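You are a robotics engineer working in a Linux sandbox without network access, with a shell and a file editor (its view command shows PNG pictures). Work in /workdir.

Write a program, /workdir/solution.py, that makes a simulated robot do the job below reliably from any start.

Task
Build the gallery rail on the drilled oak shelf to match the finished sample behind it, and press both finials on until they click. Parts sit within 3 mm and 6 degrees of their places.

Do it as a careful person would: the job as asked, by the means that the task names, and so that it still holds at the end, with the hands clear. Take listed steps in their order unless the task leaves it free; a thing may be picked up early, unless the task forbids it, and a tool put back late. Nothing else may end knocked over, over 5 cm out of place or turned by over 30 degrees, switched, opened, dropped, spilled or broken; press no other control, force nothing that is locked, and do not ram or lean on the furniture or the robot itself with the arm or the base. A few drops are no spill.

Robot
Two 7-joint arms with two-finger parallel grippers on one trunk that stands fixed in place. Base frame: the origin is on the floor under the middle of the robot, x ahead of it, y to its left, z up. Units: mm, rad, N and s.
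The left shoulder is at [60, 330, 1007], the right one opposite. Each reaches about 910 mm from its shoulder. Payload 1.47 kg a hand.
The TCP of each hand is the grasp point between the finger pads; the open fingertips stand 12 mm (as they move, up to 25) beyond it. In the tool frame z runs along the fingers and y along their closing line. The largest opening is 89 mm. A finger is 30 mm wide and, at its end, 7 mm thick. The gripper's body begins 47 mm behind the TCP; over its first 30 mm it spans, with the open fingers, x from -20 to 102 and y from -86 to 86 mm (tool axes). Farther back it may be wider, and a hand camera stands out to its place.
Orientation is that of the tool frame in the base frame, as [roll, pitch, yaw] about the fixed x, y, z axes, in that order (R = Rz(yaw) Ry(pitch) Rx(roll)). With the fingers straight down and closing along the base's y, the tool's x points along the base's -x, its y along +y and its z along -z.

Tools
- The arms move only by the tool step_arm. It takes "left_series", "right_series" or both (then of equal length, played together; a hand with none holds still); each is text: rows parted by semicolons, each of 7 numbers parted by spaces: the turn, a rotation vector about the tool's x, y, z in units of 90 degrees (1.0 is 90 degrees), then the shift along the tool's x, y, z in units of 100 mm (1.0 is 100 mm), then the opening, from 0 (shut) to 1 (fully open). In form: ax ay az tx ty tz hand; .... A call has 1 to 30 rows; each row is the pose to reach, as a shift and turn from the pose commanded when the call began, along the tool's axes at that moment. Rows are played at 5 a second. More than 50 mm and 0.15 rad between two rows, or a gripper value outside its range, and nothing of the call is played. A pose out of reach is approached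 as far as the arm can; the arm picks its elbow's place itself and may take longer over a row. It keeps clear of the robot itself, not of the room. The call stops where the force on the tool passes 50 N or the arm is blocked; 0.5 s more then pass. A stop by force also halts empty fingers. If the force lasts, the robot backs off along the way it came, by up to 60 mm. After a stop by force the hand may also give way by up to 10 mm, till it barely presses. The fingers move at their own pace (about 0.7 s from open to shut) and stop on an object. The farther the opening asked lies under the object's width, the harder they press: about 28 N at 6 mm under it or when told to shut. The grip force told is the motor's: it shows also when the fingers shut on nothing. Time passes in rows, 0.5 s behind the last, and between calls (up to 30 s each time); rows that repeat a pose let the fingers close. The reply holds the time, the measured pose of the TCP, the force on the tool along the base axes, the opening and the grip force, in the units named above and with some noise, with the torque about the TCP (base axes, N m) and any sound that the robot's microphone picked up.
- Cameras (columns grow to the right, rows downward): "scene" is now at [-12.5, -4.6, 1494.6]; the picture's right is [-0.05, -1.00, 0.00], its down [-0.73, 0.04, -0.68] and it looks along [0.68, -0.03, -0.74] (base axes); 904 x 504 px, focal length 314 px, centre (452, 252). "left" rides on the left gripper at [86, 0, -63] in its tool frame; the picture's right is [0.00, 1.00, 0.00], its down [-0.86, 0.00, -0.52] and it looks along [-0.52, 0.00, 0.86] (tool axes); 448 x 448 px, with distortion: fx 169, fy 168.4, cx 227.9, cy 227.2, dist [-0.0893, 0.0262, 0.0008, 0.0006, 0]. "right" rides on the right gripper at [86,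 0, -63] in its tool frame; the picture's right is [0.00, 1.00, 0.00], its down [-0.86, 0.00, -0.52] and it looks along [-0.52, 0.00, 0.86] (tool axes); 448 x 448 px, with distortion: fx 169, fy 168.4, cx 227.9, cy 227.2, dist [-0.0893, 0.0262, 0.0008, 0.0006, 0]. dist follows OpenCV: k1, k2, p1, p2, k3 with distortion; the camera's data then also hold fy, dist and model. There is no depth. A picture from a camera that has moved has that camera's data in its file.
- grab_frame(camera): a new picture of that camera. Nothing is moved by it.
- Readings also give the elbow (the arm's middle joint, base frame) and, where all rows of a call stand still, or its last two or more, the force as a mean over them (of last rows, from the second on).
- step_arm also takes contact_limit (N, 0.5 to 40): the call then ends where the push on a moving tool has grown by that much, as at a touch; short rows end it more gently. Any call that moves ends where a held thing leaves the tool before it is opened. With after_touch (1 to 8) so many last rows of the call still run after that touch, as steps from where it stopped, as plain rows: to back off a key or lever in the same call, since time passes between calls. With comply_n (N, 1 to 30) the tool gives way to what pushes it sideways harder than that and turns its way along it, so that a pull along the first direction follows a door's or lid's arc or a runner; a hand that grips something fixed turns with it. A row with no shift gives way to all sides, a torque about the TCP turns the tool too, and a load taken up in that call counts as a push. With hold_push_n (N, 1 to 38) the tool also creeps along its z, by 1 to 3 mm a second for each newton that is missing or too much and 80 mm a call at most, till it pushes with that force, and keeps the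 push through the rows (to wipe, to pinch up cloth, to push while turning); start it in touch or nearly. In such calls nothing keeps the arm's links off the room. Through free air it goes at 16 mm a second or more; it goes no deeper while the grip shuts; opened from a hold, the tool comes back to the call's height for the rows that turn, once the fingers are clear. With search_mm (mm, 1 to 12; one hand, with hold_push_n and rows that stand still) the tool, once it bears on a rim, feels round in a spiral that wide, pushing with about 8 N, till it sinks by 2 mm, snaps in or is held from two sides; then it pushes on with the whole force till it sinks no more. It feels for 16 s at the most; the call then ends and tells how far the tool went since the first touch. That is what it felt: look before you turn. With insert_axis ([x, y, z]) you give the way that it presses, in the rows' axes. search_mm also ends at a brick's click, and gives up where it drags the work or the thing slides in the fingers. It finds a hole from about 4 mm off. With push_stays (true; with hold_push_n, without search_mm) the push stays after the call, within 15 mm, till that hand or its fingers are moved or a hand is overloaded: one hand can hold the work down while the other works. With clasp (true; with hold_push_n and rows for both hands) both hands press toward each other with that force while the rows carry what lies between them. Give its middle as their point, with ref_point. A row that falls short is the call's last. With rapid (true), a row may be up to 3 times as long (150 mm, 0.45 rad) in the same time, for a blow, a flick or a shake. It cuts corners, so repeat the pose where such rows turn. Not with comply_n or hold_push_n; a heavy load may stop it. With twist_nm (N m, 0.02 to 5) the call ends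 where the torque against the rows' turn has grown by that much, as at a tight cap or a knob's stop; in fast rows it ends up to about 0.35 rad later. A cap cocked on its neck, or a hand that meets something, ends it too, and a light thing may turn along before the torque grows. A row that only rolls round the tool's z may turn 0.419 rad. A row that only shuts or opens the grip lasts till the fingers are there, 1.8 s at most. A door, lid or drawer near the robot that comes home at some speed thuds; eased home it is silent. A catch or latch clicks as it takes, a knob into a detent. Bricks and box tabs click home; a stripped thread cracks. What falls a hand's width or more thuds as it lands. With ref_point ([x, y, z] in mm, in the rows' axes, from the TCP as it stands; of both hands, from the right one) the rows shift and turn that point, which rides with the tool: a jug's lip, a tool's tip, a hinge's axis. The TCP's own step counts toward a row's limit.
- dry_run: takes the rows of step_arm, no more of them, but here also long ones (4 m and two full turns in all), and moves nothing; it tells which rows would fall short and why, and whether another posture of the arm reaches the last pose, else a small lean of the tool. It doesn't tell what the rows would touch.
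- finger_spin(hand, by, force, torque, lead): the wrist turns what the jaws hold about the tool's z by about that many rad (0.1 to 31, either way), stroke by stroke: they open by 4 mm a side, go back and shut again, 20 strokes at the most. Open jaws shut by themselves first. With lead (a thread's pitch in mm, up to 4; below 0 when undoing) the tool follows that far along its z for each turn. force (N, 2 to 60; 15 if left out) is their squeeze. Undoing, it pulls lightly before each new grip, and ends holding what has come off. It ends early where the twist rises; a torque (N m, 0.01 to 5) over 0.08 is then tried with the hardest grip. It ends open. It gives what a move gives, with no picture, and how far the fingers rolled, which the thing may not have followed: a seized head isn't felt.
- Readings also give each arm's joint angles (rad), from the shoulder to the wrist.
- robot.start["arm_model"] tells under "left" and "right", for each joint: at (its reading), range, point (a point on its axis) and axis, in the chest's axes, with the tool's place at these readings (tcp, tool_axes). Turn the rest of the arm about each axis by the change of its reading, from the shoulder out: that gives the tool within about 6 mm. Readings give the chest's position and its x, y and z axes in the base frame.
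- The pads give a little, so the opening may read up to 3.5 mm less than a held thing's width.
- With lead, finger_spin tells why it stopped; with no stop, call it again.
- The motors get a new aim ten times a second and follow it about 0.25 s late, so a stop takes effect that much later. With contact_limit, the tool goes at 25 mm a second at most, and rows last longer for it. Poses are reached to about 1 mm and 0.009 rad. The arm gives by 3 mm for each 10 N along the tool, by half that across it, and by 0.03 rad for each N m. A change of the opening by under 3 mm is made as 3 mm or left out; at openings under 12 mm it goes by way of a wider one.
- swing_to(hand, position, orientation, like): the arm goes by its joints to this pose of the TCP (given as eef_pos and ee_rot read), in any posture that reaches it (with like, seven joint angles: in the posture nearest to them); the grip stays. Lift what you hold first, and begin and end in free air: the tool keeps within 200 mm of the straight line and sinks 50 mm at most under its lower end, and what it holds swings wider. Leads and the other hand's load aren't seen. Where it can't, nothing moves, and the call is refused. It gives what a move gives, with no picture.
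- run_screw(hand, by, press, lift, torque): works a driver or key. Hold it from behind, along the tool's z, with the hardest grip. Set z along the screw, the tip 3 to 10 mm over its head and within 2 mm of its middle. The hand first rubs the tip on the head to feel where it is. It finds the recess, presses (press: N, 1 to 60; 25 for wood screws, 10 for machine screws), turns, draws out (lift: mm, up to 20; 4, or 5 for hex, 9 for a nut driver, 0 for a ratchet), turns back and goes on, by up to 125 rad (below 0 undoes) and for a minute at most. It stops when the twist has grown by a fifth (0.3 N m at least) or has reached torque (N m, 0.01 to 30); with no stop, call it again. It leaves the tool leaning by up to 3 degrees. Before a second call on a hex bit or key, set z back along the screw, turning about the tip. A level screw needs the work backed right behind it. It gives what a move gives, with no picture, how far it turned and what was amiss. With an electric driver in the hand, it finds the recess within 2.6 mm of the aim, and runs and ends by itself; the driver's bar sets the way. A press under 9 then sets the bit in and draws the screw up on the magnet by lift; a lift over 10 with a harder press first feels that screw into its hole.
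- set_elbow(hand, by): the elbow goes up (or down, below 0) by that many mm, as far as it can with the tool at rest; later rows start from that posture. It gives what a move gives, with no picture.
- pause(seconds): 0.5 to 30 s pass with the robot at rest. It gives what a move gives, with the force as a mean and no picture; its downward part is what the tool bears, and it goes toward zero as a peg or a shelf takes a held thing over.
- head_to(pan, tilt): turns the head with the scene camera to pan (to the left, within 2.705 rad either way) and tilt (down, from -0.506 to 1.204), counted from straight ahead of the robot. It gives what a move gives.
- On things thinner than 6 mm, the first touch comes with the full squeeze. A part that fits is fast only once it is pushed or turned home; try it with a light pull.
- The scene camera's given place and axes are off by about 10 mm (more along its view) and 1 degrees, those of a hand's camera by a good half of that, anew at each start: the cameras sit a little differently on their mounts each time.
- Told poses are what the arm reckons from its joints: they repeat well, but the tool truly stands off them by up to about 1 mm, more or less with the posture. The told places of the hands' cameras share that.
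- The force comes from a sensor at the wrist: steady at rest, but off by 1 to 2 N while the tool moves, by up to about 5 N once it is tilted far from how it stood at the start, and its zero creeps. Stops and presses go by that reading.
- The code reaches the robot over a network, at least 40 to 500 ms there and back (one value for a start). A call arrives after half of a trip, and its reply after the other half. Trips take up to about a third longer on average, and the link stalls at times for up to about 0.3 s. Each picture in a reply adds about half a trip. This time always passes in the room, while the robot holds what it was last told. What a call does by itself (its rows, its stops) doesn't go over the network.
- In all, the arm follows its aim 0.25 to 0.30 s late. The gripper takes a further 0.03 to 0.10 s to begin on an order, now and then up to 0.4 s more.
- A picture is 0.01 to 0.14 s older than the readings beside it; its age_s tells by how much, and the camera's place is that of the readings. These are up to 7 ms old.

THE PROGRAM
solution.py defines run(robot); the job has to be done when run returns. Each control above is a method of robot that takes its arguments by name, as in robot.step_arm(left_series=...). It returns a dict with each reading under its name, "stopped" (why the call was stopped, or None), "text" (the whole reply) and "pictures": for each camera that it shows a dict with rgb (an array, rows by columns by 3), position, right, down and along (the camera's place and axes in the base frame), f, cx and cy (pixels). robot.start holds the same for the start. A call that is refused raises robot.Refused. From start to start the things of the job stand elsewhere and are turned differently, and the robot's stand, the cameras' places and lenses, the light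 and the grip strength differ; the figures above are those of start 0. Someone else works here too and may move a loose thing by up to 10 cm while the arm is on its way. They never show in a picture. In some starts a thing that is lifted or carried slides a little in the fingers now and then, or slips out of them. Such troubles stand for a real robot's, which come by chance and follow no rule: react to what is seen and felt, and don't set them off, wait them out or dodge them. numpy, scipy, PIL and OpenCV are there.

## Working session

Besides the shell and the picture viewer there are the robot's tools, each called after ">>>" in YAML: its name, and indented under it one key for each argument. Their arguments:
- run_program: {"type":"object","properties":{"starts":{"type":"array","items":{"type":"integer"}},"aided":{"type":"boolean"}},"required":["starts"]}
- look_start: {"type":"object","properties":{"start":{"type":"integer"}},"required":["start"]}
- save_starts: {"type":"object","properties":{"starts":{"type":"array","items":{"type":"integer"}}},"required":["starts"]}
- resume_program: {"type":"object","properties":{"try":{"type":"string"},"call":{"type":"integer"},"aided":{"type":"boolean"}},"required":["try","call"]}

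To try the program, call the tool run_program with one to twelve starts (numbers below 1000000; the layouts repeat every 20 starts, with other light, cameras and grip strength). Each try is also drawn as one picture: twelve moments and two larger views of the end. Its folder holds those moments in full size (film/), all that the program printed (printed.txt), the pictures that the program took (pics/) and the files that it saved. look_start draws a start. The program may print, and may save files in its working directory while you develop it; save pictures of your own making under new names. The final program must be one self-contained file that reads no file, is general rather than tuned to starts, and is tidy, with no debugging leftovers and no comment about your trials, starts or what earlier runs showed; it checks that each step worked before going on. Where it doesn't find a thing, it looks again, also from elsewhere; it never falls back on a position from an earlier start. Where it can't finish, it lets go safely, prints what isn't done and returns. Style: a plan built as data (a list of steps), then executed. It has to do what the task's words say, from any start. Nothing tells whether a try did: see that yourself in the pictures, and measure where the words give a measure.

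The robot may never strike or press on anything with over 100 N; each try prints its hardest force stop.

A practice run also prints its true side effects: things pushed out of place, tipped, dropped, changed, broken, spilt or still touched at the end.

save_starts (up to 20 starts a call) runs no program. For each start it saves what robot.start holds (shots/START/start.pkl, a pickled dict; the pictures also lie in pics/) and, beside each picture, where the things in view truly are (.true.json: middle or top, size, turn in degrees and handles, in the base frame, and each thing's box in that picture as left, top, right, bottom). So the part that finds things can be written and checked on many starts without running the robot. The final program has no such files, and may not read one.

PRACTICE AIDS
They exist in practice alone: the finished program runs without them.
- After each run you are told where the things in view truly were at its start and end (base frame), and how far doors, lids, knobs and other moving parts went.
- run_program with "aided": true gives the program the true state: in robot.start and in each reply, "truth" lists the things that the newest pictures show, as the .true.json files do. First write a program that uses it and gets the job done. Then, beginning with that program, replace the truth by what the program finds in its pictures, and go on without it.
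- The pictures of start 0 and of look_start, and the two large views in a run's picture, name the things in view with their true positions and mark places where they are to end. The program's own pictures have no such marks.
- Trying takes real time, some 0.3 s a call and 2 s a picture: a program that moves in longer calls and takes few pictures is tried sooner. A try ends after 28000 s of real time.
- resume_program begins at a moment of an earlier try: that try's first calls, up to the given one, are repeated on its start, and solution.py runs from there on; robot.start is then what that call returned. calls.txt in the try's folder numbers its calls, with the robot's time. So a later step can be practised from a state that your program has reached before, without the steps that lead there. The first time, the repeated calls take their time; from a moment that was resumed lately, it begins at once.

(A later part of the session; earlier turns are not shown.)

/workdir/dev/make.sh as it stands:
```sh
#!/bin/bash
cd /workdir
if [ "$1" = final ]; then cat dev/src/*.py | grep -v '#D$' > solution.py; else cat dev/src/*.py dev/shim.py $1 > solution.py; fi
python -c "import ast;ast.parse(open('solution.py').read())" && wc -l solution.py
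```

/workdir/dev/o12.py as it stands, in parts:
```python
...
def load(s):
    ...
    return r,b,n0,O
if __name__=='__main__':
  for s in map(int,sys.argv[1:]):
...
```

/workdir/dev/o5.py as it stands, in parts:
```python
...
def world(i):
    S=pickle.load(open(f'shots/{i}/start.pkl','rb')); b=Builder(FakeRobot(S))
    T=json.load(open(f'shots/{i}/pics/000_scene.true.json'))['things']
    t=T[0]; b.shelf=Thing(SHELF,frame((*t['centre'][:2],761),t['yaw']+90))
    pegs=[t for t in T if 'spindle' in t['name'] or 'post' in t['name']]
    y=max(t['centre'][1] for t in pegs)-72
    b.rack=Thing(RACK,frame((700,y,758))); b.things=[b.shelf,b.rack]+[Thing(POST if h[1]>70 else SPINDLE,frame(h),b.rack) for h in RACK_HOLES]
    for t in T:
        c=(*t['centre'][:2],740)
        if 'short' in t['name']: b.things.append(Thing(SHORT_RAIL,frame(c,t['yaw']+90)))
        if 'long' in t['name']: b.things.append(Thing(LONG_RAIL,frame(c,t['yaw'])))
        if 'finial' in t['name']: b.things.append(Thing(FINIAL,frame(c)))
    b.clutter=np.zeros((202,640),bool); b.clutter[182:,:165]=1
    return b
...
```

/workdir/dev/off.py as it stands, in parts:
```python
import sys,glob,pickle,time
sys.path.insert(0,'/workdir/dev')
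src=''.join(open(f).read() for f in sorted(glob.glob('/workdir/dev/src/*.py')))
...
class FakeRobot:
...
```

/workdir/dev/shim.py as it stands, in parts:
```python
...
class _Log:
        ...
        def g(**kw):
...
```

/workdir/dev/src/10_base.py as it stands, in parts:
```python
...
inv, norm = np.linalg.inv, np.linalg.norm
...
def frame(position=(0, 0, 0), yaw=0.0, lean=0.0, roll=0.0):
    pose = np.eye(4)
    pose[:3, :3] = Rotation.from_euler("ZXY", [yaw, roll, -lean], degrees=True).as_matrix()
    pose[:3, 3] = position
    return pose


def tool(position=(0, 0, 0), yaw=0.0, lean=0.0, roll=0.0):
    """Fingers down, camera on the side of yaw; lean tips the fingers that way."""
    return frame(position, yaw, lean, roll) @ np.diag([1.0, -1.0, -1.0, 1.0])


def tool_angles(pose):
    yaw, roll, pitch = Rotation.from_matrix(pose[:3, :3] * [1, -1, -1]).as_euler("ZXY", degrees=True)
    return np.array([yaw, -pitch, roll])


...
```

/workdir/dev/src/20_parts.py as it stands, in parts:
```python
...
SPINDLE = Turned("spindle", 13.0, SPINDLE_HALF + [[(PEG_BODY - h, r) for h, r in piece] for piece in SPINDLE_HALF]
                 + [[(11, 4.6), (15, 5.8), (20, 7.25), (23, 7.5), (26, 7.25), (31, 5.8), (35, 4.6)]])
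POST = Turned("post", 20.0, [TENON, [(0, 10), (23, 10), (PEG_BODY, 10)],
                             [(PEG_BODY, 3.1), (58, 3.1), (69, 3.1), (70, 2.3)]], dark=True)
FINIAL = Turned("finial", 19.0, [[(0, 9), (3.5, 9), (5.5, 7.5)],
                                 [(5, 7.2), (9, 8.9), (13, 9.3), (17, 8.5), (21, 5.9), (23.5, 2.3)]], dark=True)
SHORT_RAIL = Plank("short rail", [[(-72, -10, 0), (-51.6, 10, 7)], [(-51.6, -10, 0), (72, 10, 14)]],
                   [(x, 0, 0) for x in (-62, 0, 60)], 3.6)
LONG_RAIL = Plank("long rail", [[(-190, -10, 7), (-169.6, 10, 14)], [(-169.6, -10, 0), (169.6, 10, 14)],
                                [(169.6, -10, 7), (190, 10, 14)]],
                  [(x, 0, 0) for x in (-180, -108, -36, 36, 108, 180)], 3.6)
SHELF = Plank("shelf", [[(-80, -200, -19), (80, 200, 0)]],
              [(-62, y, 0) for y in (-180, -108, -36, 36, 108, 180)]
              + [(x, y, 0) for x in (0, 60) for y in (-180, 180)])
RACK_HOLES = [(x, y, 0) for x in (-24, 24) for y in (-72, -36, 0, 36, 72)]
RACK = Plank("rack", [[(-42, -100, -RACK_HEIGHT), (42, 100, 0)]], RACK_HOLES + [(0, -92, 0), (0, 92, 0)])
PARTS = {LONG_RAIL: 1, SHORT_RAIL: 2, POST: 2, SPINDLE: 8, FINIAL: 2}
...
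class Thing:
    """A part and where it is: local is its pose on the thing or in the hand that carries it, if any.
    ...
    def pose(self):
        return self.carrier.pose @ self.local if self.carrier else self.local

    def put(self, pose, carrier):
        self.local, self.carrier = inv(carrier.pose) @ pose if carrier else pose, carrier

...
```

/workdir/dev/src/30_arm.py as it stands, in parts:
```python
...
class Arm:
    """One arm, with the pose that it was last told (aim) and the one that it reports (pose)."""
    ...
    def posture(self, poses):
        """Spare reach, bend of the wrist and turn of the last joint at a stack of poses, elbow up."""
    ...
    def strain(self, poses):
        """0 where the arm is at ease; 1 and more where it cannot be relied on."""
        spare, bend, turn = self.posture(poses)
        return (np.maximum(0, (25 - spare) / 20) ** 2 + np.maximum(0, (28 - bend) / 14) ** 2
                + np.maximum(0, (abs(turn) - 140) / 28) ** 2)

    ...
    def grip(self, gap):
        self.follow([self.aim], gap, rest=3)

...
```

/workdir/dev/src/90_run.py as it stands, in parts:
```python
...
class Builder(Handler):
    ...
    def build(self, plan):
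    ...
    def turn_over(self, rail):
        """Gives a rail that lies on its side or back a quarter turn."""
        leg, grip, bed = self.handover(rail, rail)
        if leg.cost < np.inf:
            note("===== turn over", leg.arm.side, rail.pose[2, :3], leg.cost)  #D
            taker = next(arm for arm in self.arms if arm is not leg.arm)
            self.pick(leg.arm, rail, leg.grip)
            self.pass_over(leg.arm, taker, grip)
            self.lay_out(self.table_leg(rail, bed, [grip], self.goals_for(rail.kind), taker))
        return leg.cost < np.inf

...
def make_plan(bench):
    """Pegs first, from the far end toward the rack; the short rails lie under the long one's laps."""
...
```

```bash
cd /workdir; wc -l dev/src/*; cat > dev/o14.py <<'E'
from off import *
import json, os
os.chdir('/workdir')
_kl=[]
class Sim(Builder):
    def pick(s,arm,thing,grip): s.held=thing; s.g=grip; arm.load=thing; thing.put(thing.pose,None); s.pose0=thing.pose
    def put_down(s,*a): pass
    def let_go(s,arm,spot,gap): t=arm.load; arm.load=None; t.local,t.carrier,t.rough=spot.local,spot.carrier,spot.rough
    def is_there(s,*a): return True
    def press_on(s,f): return True
    def pass_over(s,g,t,grip):
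        t.load,g.load=g.load,None
        hold=tool((580,0,s.floor+50),roll=-45*g.sign); rp=hold@inv(s.g.local); c=rp@grip.local
        print('   pass',g.strain(hold),g.posture(hold),t.strain(c),t.posture(c),tool_angles(c),c[:3,3]); t.load.local=rp
    def lay_out(s,leg): t=leg.arm.load; leg.arm.load=None; t.local,t.carrier,t.rough=leg.spot.local,None,False; print('   laid',t.middle,tool_angles(leg.goal.pose@leg.grip.local))
    def take_stock(s,*a): raise SystemExit('STUCK')
    def unload(s,a): pass
Arm.grip=lambda *a:None; Arm.look=lambda *a:None
_fit=fit
def fit(*a,**k): return None,0
import off; off.fit=fit; off.note=lambda *a: (print(*a) if a[0] in('=====','===== turn over','TROUBLE') and (VERBOSE or 'TROUBLE' in a[0] or float(a[2] if a[0]=='=====' else 9)>2) else None)
VERBOSE=0
def world(i):
    S=pickle.load(open(f'shots/{i}/start.pkl','rb')); b=Sim(FakeRobot(S))
    T=json.load(open(f'shots/{i}/pics/000_scene.true.json'))['things']
    t=T[0]; b.shelf=Thing(SHELF,frame((*t['centre'][:2],761),t['yaw']+90))
    pegs=[t for t in T if 'spindle' in t['name'] or 'post' in t['name']]
    y=max(t['centre'][1] for t in pegs)-72
    b.rack=Thing(RACK,frame((700,y,758))); b.things=[b.shelf,b.rack]+[Thing(POST if h[1]>70 else SPINDLE,frame(h),b.rack) for h in RACK_HOLES]
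    for t in T:
        c=(*t['centre'][:2],740)
        if 'short' in t['name']: b.things.append(Thing(SHORT_RAIL,frame(c,t['yaw']+90)))
        if 'long' in t['name']: b.things.append(Thing(LONG_RAIL,frame(c,t['yaw'])))
        if 'finial' in t['name']: b.things.append(Thing(FINIAL,frame(c,t['yaw'])@FINIAL.beds[int(t['tilt']>45)]))
    for kind,spots in ((SHORT_RAIL,[(760,-330),(760,-400)]),(FINIAL,[(560,-330),(600,-400)]),(LONG_RAIL,[(560,0)])):
        for k in range(PARTS[kind]-sum(t.kind is kind for t in b.things)): b.things.append(Thing(kind,frame((*spots[k],740),90*(kind is LONG_RAIL))))
    b.clutter[182:,:165]=1
    return b
def go(b):
    t0=time.time()
    try: b.build(make_plan(b))
    except SystemExit: print('STUCK',[s.text for s in b.todo][:3])
    print('%.0fs'%(time.time()-t0))
if __name__=='__main__':
  for i in map(int,sys.argv[1:]):
    print('LAYOUT',i); go(world(i))
E
cd dev; python o14.py 0 1 3 7 10 14 15 2>&1 | cut -c1-200
```

```text
   76 dev/src/10_base.py
  202 dev/src/20_parts.py
  178 dev/src/30_arm.py
  174 dev/src/40_vision.py
  137 dev/src/45_search.py
   87 dev/src/50_grips.py
  250 dev/src/60_bench.py
  129 dev/src/70_plan.py
  213 dev/src/80_work.py
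  170 dev/src/90_run.py
 1616 total
LAYOUT 0
===== lay a short rail 2.25 right [ 716. -395.  747.] [-18.  15.   0.] grip [-16.49   0.    30.12] 36.0 -> [763. -10. 768.] [-0. 15.  0.]
20s
LAYOUT 1
===== lay a short rail 2.18 right [ 750. -282.  747.] [-13.  15.   0.] grip [-36.49   0.    30.12] 36.0 -> [763.  18. 768.] [-0. 15.  0.]
===== set a finial on its post 3.66 right [ 608.  -247.   749.3] [-154.   -8.    0.] grip [-19.06   0.    18.2 ] 35.0 -> [593.37  77.17 754.38] [-40.  60.   0.]
21s
LAYOUT 3
===== stand a post 2.27 left [676. 457. 788.] [60.  5.  0.] grip [-1.09 -1.89 49.  ] 36.0 -> [641.58 165.4  791.  ] [-11.   5.   0.]
===== lay a short rail 2.68 right [ 763. -344.  747.] [30. 15.  0.] grip [-36.49   0.    30.12] 36.0 -> [713.29  67.41 768.  ] [69. 15.  0.]
===== lay a short rail 2.88 right [ 739. -263.  747.] [179.  -0.   0.] grip [10.    0.   27.09] 36.0 -> [ 757.16 -180.78  814.  ] [ 9. -0.  0.]
27s
LAYOUT 7
===== lay a short rail 2.80 right [ 688. -297.  747.] [-0. 15.  0.] grip [-36.49   0.    30.12] 36.0 -> [743.43  21.72 768.  ] [-6. 15.  0.]
===== clear away 2.92 left [ 575.  -236.   749.3] [-30.  20.   0.] grip [-21.42  -0.     4.15] 39.5 -> [ 555.  -250.   749.3] [-60.  20.   0.]
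   laid [ 555.  -250.   749.3] [-60.  20.   0.]
===== set a finial on its post 2.66 right [ 555.  -250.   749.3] [-60.  -8.   0.] grip [-19.06   0.    18.2 ] 35.0 -> [593.37  77.17 754.38] [-40.  60.   0.]
35s
LAYOUT 10
===== stand a post 2.08 left [676. 457. 788.] [-50.  41.   0.] grip [-10.58  12.61  42.94] 36.0 -> [ 801.6  -127.21  791.  ] [-27.  41.  -0.]
===== lay a short rail 3.19 right [ 704. -343.  747.] [ -5. -15.   0.] grip [-3.51 -0.   30.12] 36.0 -> [735.36 -10.27 768.  ] [173. -15.   0.]
===== lay the long rail 4.83 left [570. 107. 747.] [-93.  15.   0.] grip [-6.49 -0.   30.12] 36.0 -> [706.82  60.87 824.5 ] [-97.   16.1   0. ]
===== lay the long rail 2.41 left [706.82  60.87 824.5 ] [-96.23 -13.66  34.99] grip [ 3.91 -8.36 18.94] 36.0 -> [823.54  51.44 814.  ] [-97. -15.  35.]
29s
LAYOUT 14
===== stand a post 2.48 left [676. 407. 788.] [60.  5.  0.] grip [-1.09 -1.89 49.  ] 36.0 -> [676.65 169.85 791.  ] [-10.   5.   0.]
===== stand a spindle 2.50 right [676. 299. 781.] [50. 41.  0.] grip [-10.56 -12.59  51.9 ] 29.0 -> [846.81 -92.59 784.  ] [-10.  41.   0.]
===== lay a short rail 4.52 right [ 749. -309.  747.] [-2. 15.  0.] grip [-36.49   0.    30.12] 36.0 -> [736.77  70.78 768.  ] [10. 15.  0.]
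===== lay a short rail 2.42 left [736.77  70.78 768.  ] [-170.   -0.    0.] grip [-10.    -0.    27.09] 36.0 -> [735.74 180.27 814.  ] [10. -0.  0.]
===== lay a short rail 5.06 right [ 725. -376.  747.] [ -1. -15.   0.] grip [-23.51   0.    30.12] 36.0 -> [761.78 -71.03 768.  ] [-170.  -15.    0.]
===== lay the long rail 3.36 left [564.  -8. 747.] [-98.  45.   0.] grip [-115.14    0.     30.35] 36.0 -> [828.06  13.77 814.  ] [-80.  45.   0.]
45s
LAYOUT 15
===== lay a short rail 2.72 right [ 724. -281.  747.] [18. 15.  0.] grip [-36.49  -0.    30.12] 36.0 -> [774.25  25.33 768.  ] [ 1. 15.  0.]
===== set a finial on its post 3.12 right [ 598.  -180.   749.3] [-134.   -8.    0.] grip [-19.06   0.    18.2 ] 35.0 -> [593.37  77.17 754.38] [-40.  60.   0.]
22s
```

```bash
cd /workdir; dev/make.sh
```

```text
1702 solution.py
```

>>> run_program:
  starts: [0,7,14,100]
  aided: true

```text
start 0: the program ran to its end; ended at 936 s after 604 calls; force stops 0; side effects: none; picture: runs/022_start0/film.png
truly, at the start (base frame, mm): drilled oak shelf middle [745.0, -10.0, 751.0], turned -90.0 degrees; turned spindle middle [676.0, 371.0, 781.0], turned -90.0 degrees; turned spindle middle [676.0, 335.0, 781.0], turned -90.0 degrees; turned spindle middle [676.0, 299.0, 781.0], turned -90.0 degrees; turned spindle middle [676.0, 263.0, 781.0], turned -90.0 degrees; turned spindle middle [724.0, 371.0, 781.0], turned -90.0 degrees; turned spindle middle [724.0, 335.0, 781.0], turned -90.0 degrees; turned spindle middle [724.0, 299.0, 781.0], turned -90.0 degrees; turned spindle middle [724.0, 263.0, 781.0], turned -90.0 degrees; dark corner post middle [676.0, 407.0, 788.0], turned -90.0 degrees; short top rail middle [755.0, -305.0, 747.0], turned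 -81.0 degrees; dark corner post middle [724.0, 407.0, 788.0], turned -90.0 degrees; short top rail middle [716.0, -395.0, 747.0], turned -108.0 degrees; long top rail middle [561.0, -3.0, 747.0], turned -90.0 degrees; dark finial middle [597.0, -241.0, 752.0], turned -67.0 degrees; dark finial middle [640.0, -312.0, 752.0], turned -112.0 degrees
truly, at the end (base frame, mm): drilled oak shelf middle [745.0, -10.0, 751.0], turned -90.0 degrees; turned spindle middle [683.0, 26.0, 784.0], turned -120.0 degrees; turned spindle middle [683.0, -46.0, 784.0], turned -168.0 degrees; turned spindle middle [683.0, -118.0, 784.0], turned -179.0 degrees; turned spindle middle [745.0, 170.0, 784.0], turned -160.0 degrees; turned spindle middle [805.0, 170.0, 784.0], turned -148.0 degrees; turned spindle middle [683.0, 98.0, 784.0], turned -158.0 degrees; dark corner post middle [683.0, -190.0, 791.0], turned -79.0 degrees; short top rail middle [745.0, -190.0, 814.0], turned -90.0 degrees; dark corner post middle [683.0, 170.0, 791.0], turned -111.0 degrees; short top rail middle [745.0, 170.0, 814.0], turned -90.0 degrees; long top rail middle [683.0, -10.0, 814.0], turned -90.0 degrees; dark finial middle [683.0, 170.0, 833.0], turned -56.0 degrees; dark finial middle [683.0, -190.0, 833.0], turned -37.0 degrees

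start 7: the program crashed; ended at 1060 s after 645 calls; force stops 0; side effects: none; picture: runs/022_start7/film.png
truly, at the start (base frame, mm): drilled oak shelf middle [718.0, -48.0, 751.0], turned -96.0 degrees; turned spindle middle [676.0, 371.0, 781.0], turned -90.0 degrees; turned spindle middle [676.0, 335.0, 781.0], turned -90.0 degrees; turned spindle middle [676.0, 299.0, 781.0], turned -90.0 degrees; turned spindle middle [676.0, 263.0, 781.0], turned -90.0 degrees; turned spindle middle [724.0, 371.0, 781.0], turned -90.0 degrees; turned spindle middle [724.0, 335.0, 781.0], turned -90.0 degrees; turned spindle middle [724.0, 299.0, 781.0], turned -90.0 degrees; turned spindle middle [724.0, 263.0, 781.0], turned -90.0 degrees; dark corner post middle [676.0, 407.0, 788.0], turned -90.0 degrees; short top rail middle [688.0, -297.0, 747.0], turned -90.0 degrees; dark corner post middle [724.0, 407.0, 788.0], turned -90.0 degrees; short top rail middle [700.0, -360.0, 747.0], turned -100.0 degrees; long top rail middle [543.0, 1.0, 747.0], turned 89.0 degrees; dark finial middle [575.0, -236.0, 749.0], turned -30.0 degrees; dark finial middle [575.0, -291.0, 752.0], turned -106.0 degrees
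truly, at the end (base frame, mm): drilled oak shelf middle [713.0, -48.0, 751.0], turned -94.0 degrees; turned spindle middle [654.0, -7.0, 784.0], turned -130.0 degrees; turned spindle middle [648.0, -79.0, 784.0], turned -167.0 degrees; turned spindle middle [643.0, -151.0, 784.0], turned -170.0 degrees; turned spindle middle [714.0, 132.0, 788.0], turned -136.0 degrees; turned spindle middle [787.0, 127.0, 784.0], turned -151.0 degrees; turned spindle middle [659.0, 65.0, 784.0], turned -163.0 degrees; dark corner post middle [637.0, -222.0, 791.0], turned -83.0 degrees; short top rail middle [688.0, -297.0, 747.0], turned -90.0 degrees; dark corner post middle [665.0, 137.0, 791.0], turned -115.0 degrees; short top rail middle [699.0, -227.0, 814.0], turned -95.0 degrees; long top rail middle [543.0, 1.0, 747.0], turned 89.0 degrees; dark finial middle [575.0, -236.0, 749.0], turned -30.0 degrees; dark finial middle [575.0, -291.0, 752.0], turned -106.0 degrees
Mishap: the fingers did not get hold of the short rail.
Traceback (most recent call last):
  File "solution.py", line 1608, in run
    builder.build(make_plan(builder))
    ~~~~~~~~~~~~~^^^^^^^^^^^^^^^^^^^^
  File "solution.py", line 1487, in build
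    self.take_stock((0, 40, -40)[(mishaps - 1) % 3], seats)
    ~~~~~~~~~~~~~~~^^^^^^^^^^^^^^^^^^^^^^^^^^^^^^^^^^^^^^^^
  File "solution.py", line 1031, in take_stock
    spots += [self.rack.middle] * (self.rack.middle[1] * arm.sign > 0)
             ~~~~~~~~~~~~~~~~~~~^~~~~~~~~~~~~~~~~~~~~~~~~~~~~~~~~~~~~~
TypeError: can't multiply sequence by non-int of type 'numpy.bool'

start 14: the program crashed; ended at 848 s after 516 calls; force stops 0; side effects: none; picture: runs/022_start14/film.png
truly, at the start (base frame, mm): drilled oak shelf middle [767.0, 3.0, 751.0], turned 100.0 degrees; turned spindle middle [676.0, 371.0, 781.0], turned -90.0 degrees; turned spindle middle [676.0, 335.0, 781.0], turned -90.0 degrees; turned spindle middle [676.0, 299.0, 781.0], turned -90.0 degrees; turned spindle middle [676.0, 263.0, 781.0], turned -90.0 degrees; turned spindle middle [724.0, 371.0, 781.0], turned -90.0 degrees; turned spindle middle [724.0, 335.0, 781.0], turned -90.0 degrees; turned spindle middle [724.0, 299.0, 781.0], turned -90.0 degrees; turned spindle middle [724.0, 263.0, 781.0], turned -90.0 degrees; dark corner post middle [676.0, 407.0, 788.0], turned -90.0 degrees; short top rail middle [749.0, -309.0, 747.0], turned -92.0 degrees; dark corner post middle [724.0, 407.0, 788.0], turned -90.0 degrees; short top rail middle [725.0, -376.0, 747.0], turned -91.0 degrees; long top rail middle [564.0, -8.0, 747.0], turned -98.0 degrees; dark finial middle [595.0, -256.0, 752.0], turned -71.0 degrees; dark finial middle [580.0, -339.0, 752.0], turned -121.0 degrees
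truly, at the end (base frame, mm): drilled oak shelf middle [767.0, 3.0, 751.0], turned 100.0 degrees; turned spindle middle [741.0, -185.0, 784.0], turned -81.0 degrees; turned spindle middle [822.0, 50.0, 784.0], turned -68.0 degrees; turned spindle middle [848.0, -92.0, 784.0], turned -149.0 degrees; turned spindle middle [800.0, -174.0, 784.0], turned -170.0 degrees; turned spindle middle [676.0, 169.0, 784.0], turned -148.0 degrees; turned spindle middle [809.0, 121.0, 784.0], turned -156.0 degrees; turned spindle middle [835.0, -21.0, 784.0], turned -158.0 degrees; dark corner post middle [861.0, -163.0, 791.0], turned 171.0 degrees; short top rail middle [734.0, 180.0, 814.0], turned 101.0 degrees; dark corner post middle [796.0, 191.0, 791.0], turned -170.0 degrees; short top rail middle [692.0, -262.0, 748.0], turned -178.0 degrees; long top rail middle [564.0, -8.0, 747.0], turned -98.0 degrees; dark finial middle [595.0, -256.0, 752.0], turned -71.0 degrees; dark finial middle [580.0, -339.0, 752.0], turned -121.0 degrees
Mishap: the right arm did not get where it was sent.
Traceback (most recent call last):
  File "solution.py", line 1608, in run
    builder.build(make_plan(builder))
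    ~~~~~~~~~~~~~^^^^^^^^^^^^^^^^^^^^
  File "solution.py", line 1487, in build
    self.take_stock((0, 40, -40)[(mishaps - 1) % 3], seats)
    ~~~~~~~~~~~~~~~^^^^^^^^^^^^^^^^^^^^^^^^^^^^^^^^^^^^^^^^
  File "solution.py", line 1031, in take_stock
    spots += [self.rack.middle] * (self.rack.middle[1] * arm.sign > 0)
             ~~~~~~~~~~~~~~~~~~~^~~~~~~~~~~~~~~~~~~~~~~~~~~~~~~~~~~~~~
TypeError: can't multiply sequence by non-int of type 'numpy.bool'

start 100: the program crashed; ended at 196 s after 114 calls; force stops 0; side effects: none; picture: runs/022_start100/film.png
truly, at the start (base frame, mm): drilled oak shelf middle [745.0, -10.0, 751.0], turned -90.0 degrees; turned spindle middle [676.0, 371.0, 781.0], turned -90.0 degrees; turned spindle middle [676.0, 335.0, 781.0], turned -90.0 degrees; turned spindle middle [676.0, 299.0, 781.0], turned -90.0 degrees; turned spindle middle [676.0, 263.0, 781.0], turned -90.0 degrees; turned spindle middle [724.0, 371.0, 781.0], turned -90.0 degrees; turned spindle middle [724.0, 335.0, 781.0], turned -90.0 degrees; turned spindle middle [724.0, 299.0, 781.0], turned -90.0 degrees; turned spindle middle [724.0, 263.0, 781.0], turned -90.0 degrees; dark corner post middle [676.0, 407.0, 788.0], turned -90.0 degrees; short top rail middle [755.0, -305.0, 747.0], turned -81.0 degrees; dark corner post middle [724.0, 407.0, 788.0], turned -90.0 degrees; short top rail middle [716.0, -395.0, 747.0], turned -108.0 degrees; long top rail middle [561.0, -3.0, 747.0], turned -90.0 degrees; dark finial middle [597.0, -241.0, 752.0], turned -67.0 degrees; dark finial middle [640.0, -312.0, 752.0], turned -112.0 degrees
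truly, at the end (base frame, mm): drilled oak shelf middle [745.0, -10.0, 751.0], turned -90.0 degrees; turned spindle middle [676.0, 371.0, 781.0], turned -90.0 degrees; turned spindle middle [676.0, 335.0, 781.0], turned -90.0 degrees; turned spindle middle [676.0, 299.0, 781.0], turned -90.0 degrees; turned spindle middle [786.0, -282.0, 748.0], turned 103.0 degrees; turned spindle middle [724.0, 371.0, 781.0], turned -90.0 degrees; turned spindle middle [724.0, 335.0, 781.0], turned -90.0 degrees; turned spindle middle [724.0, 299.0, 781.0], turned -90.0 degrees; turned spindle middle [724.0, 263.0, 781.0], turned -90.0 degrees; dark corner post middle [676.0, 407.0, 788.0], turned -90.0 degrees; short top rail middle [755.0, -305.0, 747.0], turned -81.0 degrees; dark corner post middle [724.0, 407.0, 788.0], turned -90.0 degrees; short top rail middle [716.0, -395.0, 747.0], turned -108.0 degrees; long top rail middle [561.0, -3.0, 747.0], turned -90.0 degrees; dark finial middle [597.0, -241.0, 752.0], turned -67.0 degrees; dark finial middle [640.0, -312.0, 752.0], turned -112.0 degrees
Mishap: the spindle slipped out of the fingers.
Traceback (most recent call last):
  File "solution.py", line 1608, in run
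    builder.build(make_plan(builder))
    ~~~~~~~~~~~~~^^^^^^^^^^^^^^^^^^^^
  File "solution.py", line 1487, in build
    self.take_stock((0, 40, -40)[(mishaps - 1) % 3], seats)
    ~~~~~~~~~~~~~~~^^^^^^^^^^^^^^^^^^^^^^^^^^^^^^^^^^^^^^^^
  File "solution.py", line 1031, in take_stock
    spots += [self.rack.middle] * (self.rack.middle[1] * arm.sign > 0)
             ~~~~~~~~~~~~~~~~~~~^~~~~~~~~~~~~~~~~~~~~~~~~~~~~~~~~~~~~~
TypeError: can't multiply sequence by non-int of type 'numpy.bool'
```

```bash
cd /workdir; sed -i 's/spots += \[self.rack.middle\] \* (self.rack.middle\[1\] \* arm.sign > 0)/spots += [self.rack.middle] if self.rack.middle[1] * arm.sign > 0 else []/' dev/src/60_bench.py; grep -v "sink\|in hand\|refresh\|gripped" runs/022_start0/log.txt | cut -c1-200 | awk 'NR<32 || NR>75'
```

```text
[c8 v2 t14] shelf [749.47  -5.18 757.94   0.45  -0.05   0.66] 0.99
[c16 v6 t30] calibrated left [745.16 -10.43 761.27   0.     0.02  -0.03] 0.96 [ 84.62   2.53 -66.63 -24.74 -23.95  88.27]
[c22 v8 t40] shelf [746.96 -15.45 760.63  -0.39  -0.    -0.21] 0.99
[c30 v12 t56] calibrated right [745.14  -9.67 760.72  -0.03  -0.05   0.27] 0.98 [ 87.17  -3.17 -63.1  -24.   -24.45  87.09]
[c30 v12 t56] rack [700.71 335.15 757.88   0.    -0.     0.04] 0.98
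[c30 v12 t56] peg light [ 84.91  93.55 102.84 101.37  41.59  83.32  83.    85.21  64.22  38.01]
[c36 v15 t72]    fit 0.96 [  0.    -0.     1.   740.11]
[c36 v15 t72] lead long rail 0.98 [561.    -2.01 740.27  89.36   0.  ] -> 1.00 [561.68  -3.25 747.39] [ 0. -0.  1.] 
[c36 v15 t72] FOUND long rail [561.68  -3.25 747.39] None
[c42 v18 t84]    fit 0.97 [ -0.    -0.     1.   739.08]
[c42 v18 t84] lead short rail 0.98 [ 755.85 -303.92  740.27    9.21    0.  ] -> 1.00 [ 755.4  -306.39  747.28] [-0. -0.  1.] 
[c42 v18 t84] FOUND short rail [ 755.4  -306.39  747.28] None
[c48 v21 t96]    fit 0.97 [  0.    -0.     1.   739.87]
[c48 v21 t96] lead short rail 0.90 [ 716.16 -393.88  740.27  161.08    0.  ] -> 1.00 [ 716.58 -395.79  747.29] [ 0. -0.  1.] 
[c48 v21 t96] FOUND short rail [ 716.58 -395.79  747.29] None
[c54 v24 t106]    fit 0.95 [ -0.    -0.     1.   741.05]
[c54 v24 t106] lead finial 0.66 [ 641.74 -313.42  740.27   55.92    0.  ] -> 1.00 [ 640.79 -313.34  752.8 ] [-0. -0.  1.] 
[c54 v24 t106] FOUND finial [ 640.79 -313.34  752.8 ] None
[c60 v27 t117]    fit 0.96 [  0.     0.     1.   741.75]
[c60 v27 t117] lead finial 0.55 [ 598.08 -237.61  740.27   67.61    0.  ] -> 1.00 [ 597.43 -241.43  753.5 ] [0. 0. 1.] 
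[c60 v27 t117] FOUND finial [ 597.43 -241.43  753.5 ] None
[c60 v27 t117] ===== stand a spindle 1.40 right [676.76 263.13 780.88] [60.04 41.    0.  ] grip [ -8.21 -14.23  51.9 ] 29.00 -> [ 805.05 -190.46  784.24] [49.97 40.98  0.  ]
[c76 v30 t151] flat at 8.29
[c87 v30 t163] put [0. 0.] from [-0.23  0.27 14.01 -0.02  0.08 -0.04] to [-1.22 -0.29  9.85  0.08  0.03  0.13] 12.80 True
[c99 v30 t177] put [2. 0.] from [ 1.61  0.53 14.11 -0.02  0.08  0.13] to [ 0.31  0.22  9.75 -0.07 -0.23  0.14] 12.80 True
[c112 v30 t193] put [-1.    1.73] from [-1.27  1.69 13.77 -0.27 -0.11  0.03] to [-2.14  1.22  0.08  0.01 -0.32 -0.12] 12.80 True
[c116 v31 t198] after 0.12
[c116 v31 t198]    there? spindle [ 805.55 -192.75  761.21] [1.37]
[c116 v31 t198] ===== stand a spindle 1.64 left [724.38 262.82 781.27] [50.26 41.    0.  ] grip [-10.56 -12.59  51.9 ] 29.00 -> [ 745.56 -192.82  784.23] [-49.94  40.98  -0.02]
[c135 v34 t232] flat at 9.78
[c154 v34 t255] put [0. 0.] from [ 0.24  0.25 14.18 -0.13  0.13 -0.08] to [ 0.89 -0.37  0.21  0.31 -0.06 -0.02] 12.80 True
[c450 v71 t696] after 0.70
[c450 v71 t696] ===== lay a short rail 2.23 right [ 716.58 -395.79  747.29] [-17.69  15.02  -0.  ] grip [-16.49  -0.    30.12] 36.00 -> [762.68 -11.44 768.23] [ 0.31 14.98 -0.01]
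[c469 v74 t724] put [0. 0.] from [-0.13  0.11  2.95  0.03  0.19 -0.13] to [-0.44 -0.39 -0.11  0.03  0.02 -0.13] 20.10 True
[c471 v74 t727] ===== lay a short rail 0.11 left [763.69 -10.94 768.23] [ 0.28 14.98 -0.01] grip [-36.49   0.    30.12] 36.00 -> [744.82 168.97 814.21] [ 0.28 14.98 -0.01]
[c489 v77 t760] put [0. 0.] from [-0.17 -0.   27.72  0.07  0.02 -0.21] to [ 0.39 -0.66  0.3   0.12 -0.26 -0.2 ] 20.10 True
[c493 v78 t765] after 0.60
[c493 v78 t765] ===== lay the long rail 0.30 left [561.68  -3.25 747.39] [-90.2   15.04  -0.  ] grip [-6.49  0.   30.12] 36.00 -> [683.18 -10.21 814.27] [-90.09  15.01  -0.02]
[c511 v81 t796] put [0. 0.] from [ 0.32 -0.04 20.76 -0.03  0.05 -0.05] to [ 0.42 -0.33  0.46 -0.03  0.05 -0.05] 20.10 True
[c515 v82 t802] after 0.43
[c515 v82 t802] ===== set a finial on its post 0.19 right [ 640.79 -313.34  752.8 ] [-11.38   9.99  -0.  ] grip [ 2.79  3.33 29.32] 35.00 -> [ 683.46 -190.18  833.05] [49.91  9.98 -0.01]
[c533 v85 t831] put [0. 0.] from [ 0.02 -0.29 14.71 -0.01 -0.   -0.03] to [-0.34 -0.37  8.22  0.02  0.12 -0.05] 18.40 True
[c538 v85 t837] put [2. 0.] from [-1.77 -0.18 14.11 -0.01 -0.   -0.03] to [-2.69  0.   10.12 -0.05  0.03 -0.03] 18.40 True
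[c544 v85 t844] put [-1.    1.73] from [ 1.11 -1.9  14.51 -0.01 -0.   -0.03] to [ 1.02 -1.5   8.11 -0.01 -0.   -0.03] 18.40 True
[c550 v85 t853] put [-1.    1.73] from [ 1.11 -1.9  14.51 -0.01 -0.   -0.03] to [-0.65 -1.67  1.62  0.02  0.12 -0.05] 18.40 True
[c554 v86 t858] after 0.49
[c554 v86 t858]    there? finial [ 684.07 -190.64  821.3 ] [0.73]
[c558 v86 t865] press [10.37 -0.02 -0.01] 4.00 [-0.27  0.17  2.3 ] [-0.2  0.1  0.1] 10.00
[c559 v86 t866] press [10.37 -0.02 -0.01] 1.00 [-0.07  0.47 -0.3 ] [-0.3  0.1  1.1] 10.00
[c560 v86 t867] press [10.37 -0.02 -0.01] -2.00 [ 0.53  0.47 -0.6 ] [-0.2 -0.2  4.3] 10.40
[c561 v86 t869] press [10.37 -0.02 -0.01] -5.00 [ 1.03  0.07 -0.9 ] [-0.4  0.3  7.4] 10.90
[c562 v86 t870] press [10.37 -0.02 -0.01] -8.00 [ 1.33  0.07 -1.  ] [-0.8 -0.1 10.1] 11.20
[c563 v86 t871] press [10.37 -0.02 -0.01] -11.00 [ 1.63  0.37 -1.2 ] [-1.2 -0.4 13.4] 11.20
[c564 v86 t872] press [10.37 -0.02 -0.01] -14.00 [ 1.63  0.47 -1.4 ] [-1.  -0.5 16.9] 11.60
[c565 v86 t874] press [10.37 -0.02 -0.01] -17.00 [ 1.63  0.47 -1.7 ] [-1.1 -0.4 20.2] 11.20
[c566 v86 t875]    extra {'heard': 'snap'}
[c566 v86 t875] press [10.37 -0.02 -0.01] -20.00 [ 1.53  0.47 -2.4 ] [-1.3 -0.5 23.2] 10.90
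[c567 v86 t877]    STOP stopped in row 3 (right hand): the held thing left the tool; the commanded pose is now the
[c568 v86 t878] ===== set a finial on its post 0.18 left [ 597.43 -241.43  753.5 ] [-50.45  20.01   0.  ] grip [-7.14  2.6  30.71] 35.00 -> [681.76 169.35 832.99] [-39.63  19.98  -0.01]
[c586 v89 t911] put [0. 0.] from [ 0.02 -0.33 14.13  0.04  0.08  0.04] to [ 0.86  0.13  2.94  0.01 -0.04 -0.07] 18.00 True
[c590 v90 t915] after 0.44
[c590 v90 t915]    there? finial [683.57 169.89 821.24] [0.7]
[c594 v90 t922] press [-10.13  -0.02  -0.01] 4.00 [0.01 0.21 2.4 ] [ 0.  -0.2  0.1] 9.50
[c595 v90 t924] press [-10.13  -0.02  -0.01] 1.00 [ 0.31  0.11 -0.3 ] [ 0.1 -0.2  0.5] 9.50
[c596 v90 t925] press [-10.13  -0.02  -0.01] -2.00 [ 0.51 -0.09 -0.6 ] [-0.1  0.   3.7] 10.00
[c597 v90 t926] press [-10.13  -0.02  -0.01] -5.00 [ 0.91 -0.29 -0.7 ] [-0.7  0.2  7. ] 10.40
[c598 v90 t927] press [-10.13  -0.02  -0.01] -8.00 [ 0.81 -0.49 -0.9 ] [-0.4  0.1  9.6] 10.40
[c599 v90 t928] press [-10.13  -0.02  -0.01] -11.00 [ 1.31 -0.39 -1.2 ] [-0.8  0.  13.1] 10.90
[c600 v90 t930]    extra {'heard': 'snap'}
[c600 v90 t930] press [-10.13  -0.02  -0.01] -14.00 [ 1.11 -0.79 -2.3 ] [-1.4  0.3 15.2] 11.20
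```

```bash
cd /workdir; grep -n "=====\|TROUBLE" runs/022_start7/log.txt | tail -8 | cut -c1-200; tail -22 runs/022_start7/log.txt | cut -c1-200; echo; tail -14 runs/022_start14/log.txt | cut -c1-220; echo; tail -8 runs/022_start100/log.txt | cut -c1-200
```

```text
89:[c216 v47 t420] ===== stand a spindle 0.00 left [675.94 370.98 781.63] [-0.11 12.    0.01] grip [-5.21  0.   57.5 ] 29.00 -> [659.61  -5.71 784.6 ] [-25.81  12.05  -0.02]
151:[c377 v53 t651] ===== stand a spindle 0.13 left [724.17 298.69 781.66] [49.89 12.    0.01] grip [-3.34 -3.99 57.5 ] 29.00 -> [660.79  64.27 784.51] [-24.71  12.04  -0.03]
164:[c407 v57 t701] ===== stand a spindle 0.22 left [723.95 334.94 781.67] [49.97 20.    0.01] grip [-5.5  -6.56 56.53] 29.00 -> [788.31 126.21 784.59] [-14.78  20.04  -0.02]
179:[c442 v61 t757] ===== stand a spindle 0.12 left [724.09 371.14 781.68] [59.94 12.    0.  ] grip [-2.6  -4.51 57.5 ] 29.00 -> [728.66 130.97 784.55] [-14.76  12.04  -0.02]
230:[c571 v65 t935] ===== stand a post 0.00 left [724.13 406.85 788.68] [ 9.97 12.    0.01] grip [-5.14 -0.91 48.54] 36.00 -> [666.45 136.54 791.5 ] [-14.74  12.04  -0.02]
246:[c609 v69 t994] ===== lay a short rail 0.06 right [ 701.   -361.    747.68] [-9.79 15.06  0.  ] grip [ 3.51 -0.   30.12] 36.00 -> [ 698.39 -227.56  814.7 ] [-4.59 15.04 -0.02]
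255:[c635 v73 t1039] ===== lay a short rail 2.87 right [ 688.36 -297.57  747.62] [0.43 0.02 0.  ] grip [-30.     0.    27.09] 36.00 -> [730.86 -49.5  768.64] [-4.26  0.04 -0.02]
258:[c641 v74 t1052] TROUBLE the fingers did not get hold of the short rail
[c591 v68 t969]    sink -8.90 [-1.   0.4  3.8] [0.06, 0.08, 0.01]
[c591 v68 t969] flat at 10.45
[c596 v68 t976]    sink -4.70 [-1.7  0.7  3.1] [0.06, 0.09, 0.01]
[c599 v68 t982]    sink -13.40 [-1.2  0.5  3.3] [0.06, 0.07, 0.0]
[c602 v68 t986]    sink -13.40 [1.1 0.  3. ] [0.04, -0.05, 0.01]
[c605 v68 t989]    sink -13.40 [-0.9  0.5  3.7] [0.06, 0.05, 0.01]
[c605 v68 t989] put [0. 0.] from [ 0.39 -0.16 13.7   0.04  0.11 -0.18] to [-0.79 -0.06  0.41  0.16  0.08 -0.16] 19.10 True
[c609 v69 t994] after 0.38
[c609 v69 t994]    there? post [665.46 136.22 761.5 ] [1.16]
[c609 v69 t994] ===== lay a short rail 0.06 right [ 701.   -361.    747.68] [-9.79 15.06  0.  ] grip [ 3.51 -0.   30.12] 36.00 -> [ 698.39 -227.56  814.7 ] [-4.59 15.04 -0.02]
[c613 v70 t1002] refresh short rail [-0.54 -0.5  -0.9  -0.   -0.02 -0.01] 0.97
[c620 v70 t1013] gripped 20.20 [-0.6  1.  -0.1] [-0.2   0.06 -0.44 -0.07  0.04 -0.11]
[c623 v71 t1017] in hand [ 0.08  0.17  0.2   0.07  0.19 -0.18] 0.94 at [ 709.22 -347.66  759.9 ]
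[c623 v71 t1017] in hand [ 0.08  0.18  0.22  0.08  0.18 -0.18] 0.94 at [ 709.22 -347.66  759.9 ]
[c625 v72 t1020] refresh shelf [ 0.07 -0.    0.    0.    0.    0.33] 0.99
[c631 v72 t1034]    sink -27.60 [-0.5 -0.3  2.9] [-0.2, -0.14, -0.06]
[c631 v72 t1034] put [0. 0.] from [-0.07 -0.01 27.73 -0.06  0.11  0.02] to [ 1.01  0.28 -0.09 -0.06 -0.12 -0.1 ] 20.20 True
[c635 v73 t1039] after 0.61
[c635 v73 t1039] ===== lay a short rail 2.87 right [ 688.36 -297.57  747.62] [0.43 0.02 0.  ] grip [-30.     0.    27.09] 36.00 -> [730.86 -49.5  768.64] [-4.26  0.04 -0.02]
[c637 v74 t1046] refresh short rail [-0.28 -0.14 -0.73  0.   -0.03 -0.03] 0.93
[c641 v74 t1052] touched at 11.88 [-0.8  1.1 -0.2]
[c641 v74 t1052] TROUBLE the fingers did not get hold of the short rail

[c474 v75 t770] refresh short rail [ 0.07 -0.09  0.38  0.   -0.02 -0.05] 0.87
[c479 v75 t777] gripped 20.00 [ 0.  -0.8  0.1] [ 0.61  0.28  0.27 -0.05  0.14 -0.1 ]
[c483 v76 t786] in hand [-0.22  0.37 -0.06 -0.05  0.07  0.09] 0.93 at [734.42 228.58 781.97]
[c483 v76 t786] in hand [-0.27  0.38 -0.01 -0.05  0.04  0.08] 0.93 at [734.42 228.58 781.97]
[c485 v77 t789] refresh shelf [-0.58 -0.22  0.    0.    0.    0.2 ] 0.99
[c491 v77 t801]    sink -27.70 [-0.1  0.   2.9] [0.08, 0.16, -0.02]
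[c491 v77 t801] put [0. 0.] from [ 0.01  0.37 28.24  0.08  0.09  0.21] to [-0.29  0.4   0.34  0.08  0.09  0.09] 20.00 True
[c495 v78 t805] after 0.57
[c495 v78 t805] ===== lay a short rail 5.06 right [ 724.92 -375.26  746.76] [ -1.27 -14.96   0.  ] grip [-23.51   0.    30.12] 36.00 -> [761.71 -70.96 767.64] [-169.56  -15.01    0.01]
[c499 v79 t814] refresh short rail [-0.7  -0.42  0.3  -0.   -0.03 -0.07] 0.98
[c504 v79 t822] gripped 20.00 [ 0.4 -0.4  0. ] [-0.81  1.    0.25 -0.2  -0.08  0.03]
[c507 v80 t830] in hand [ 0.29  1.2  -0.12  0.02  0.1   0.03] 0.78 at [ 748.98 -275.59  758.91]
[c507 v80 t830] in hand [ 0.3   1.19 -0.12  0.03  0.1   0.03] 0.80 at [ 748.98 -275.59  758.91]
[c508 v80 t834] TROUBLE the right arm did not get where it was sent

[c91 v30 t170] put [0. 0.] from [ 0.03  0.16 13.97  0.01  0.03  0.13] to [-0.78 -0.85 10.04  0.2  -0.09  0.13] 12.80 True
[c96 v30 t177]    sink -4.30 [-1.5 -0.6  2.2] [0.07, 0.02, 0.03]
[c99 v30 t180]    sink -4.30 [-1.3 -0.4  2.7] [0.06, 0.03, 0.03]
[c102 v30 t183]    sink -4.20 [-1.2 -0.4  3. ] [0.06, 0.04, 0.03]
[c105 v30 t186]    sink -4.30 [-1.7 -0.4  3. ] [0.02, 0.01, -0.01]
[c106 v30 t187] put [2. 0.] from [ 1.79  0.47 13.87  0.03  0.07  0.05] to [-1.02 -0.99 10.12  0.11 -0.14  0.1 ] 12.80 True
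[c110 v30 t190]    STOP stopped in row 1 (right hand): the held thing left the tool; the commanded pose is now the
[c110 v30 t190] TROUBLE the spindle slipped out of the fingers
```

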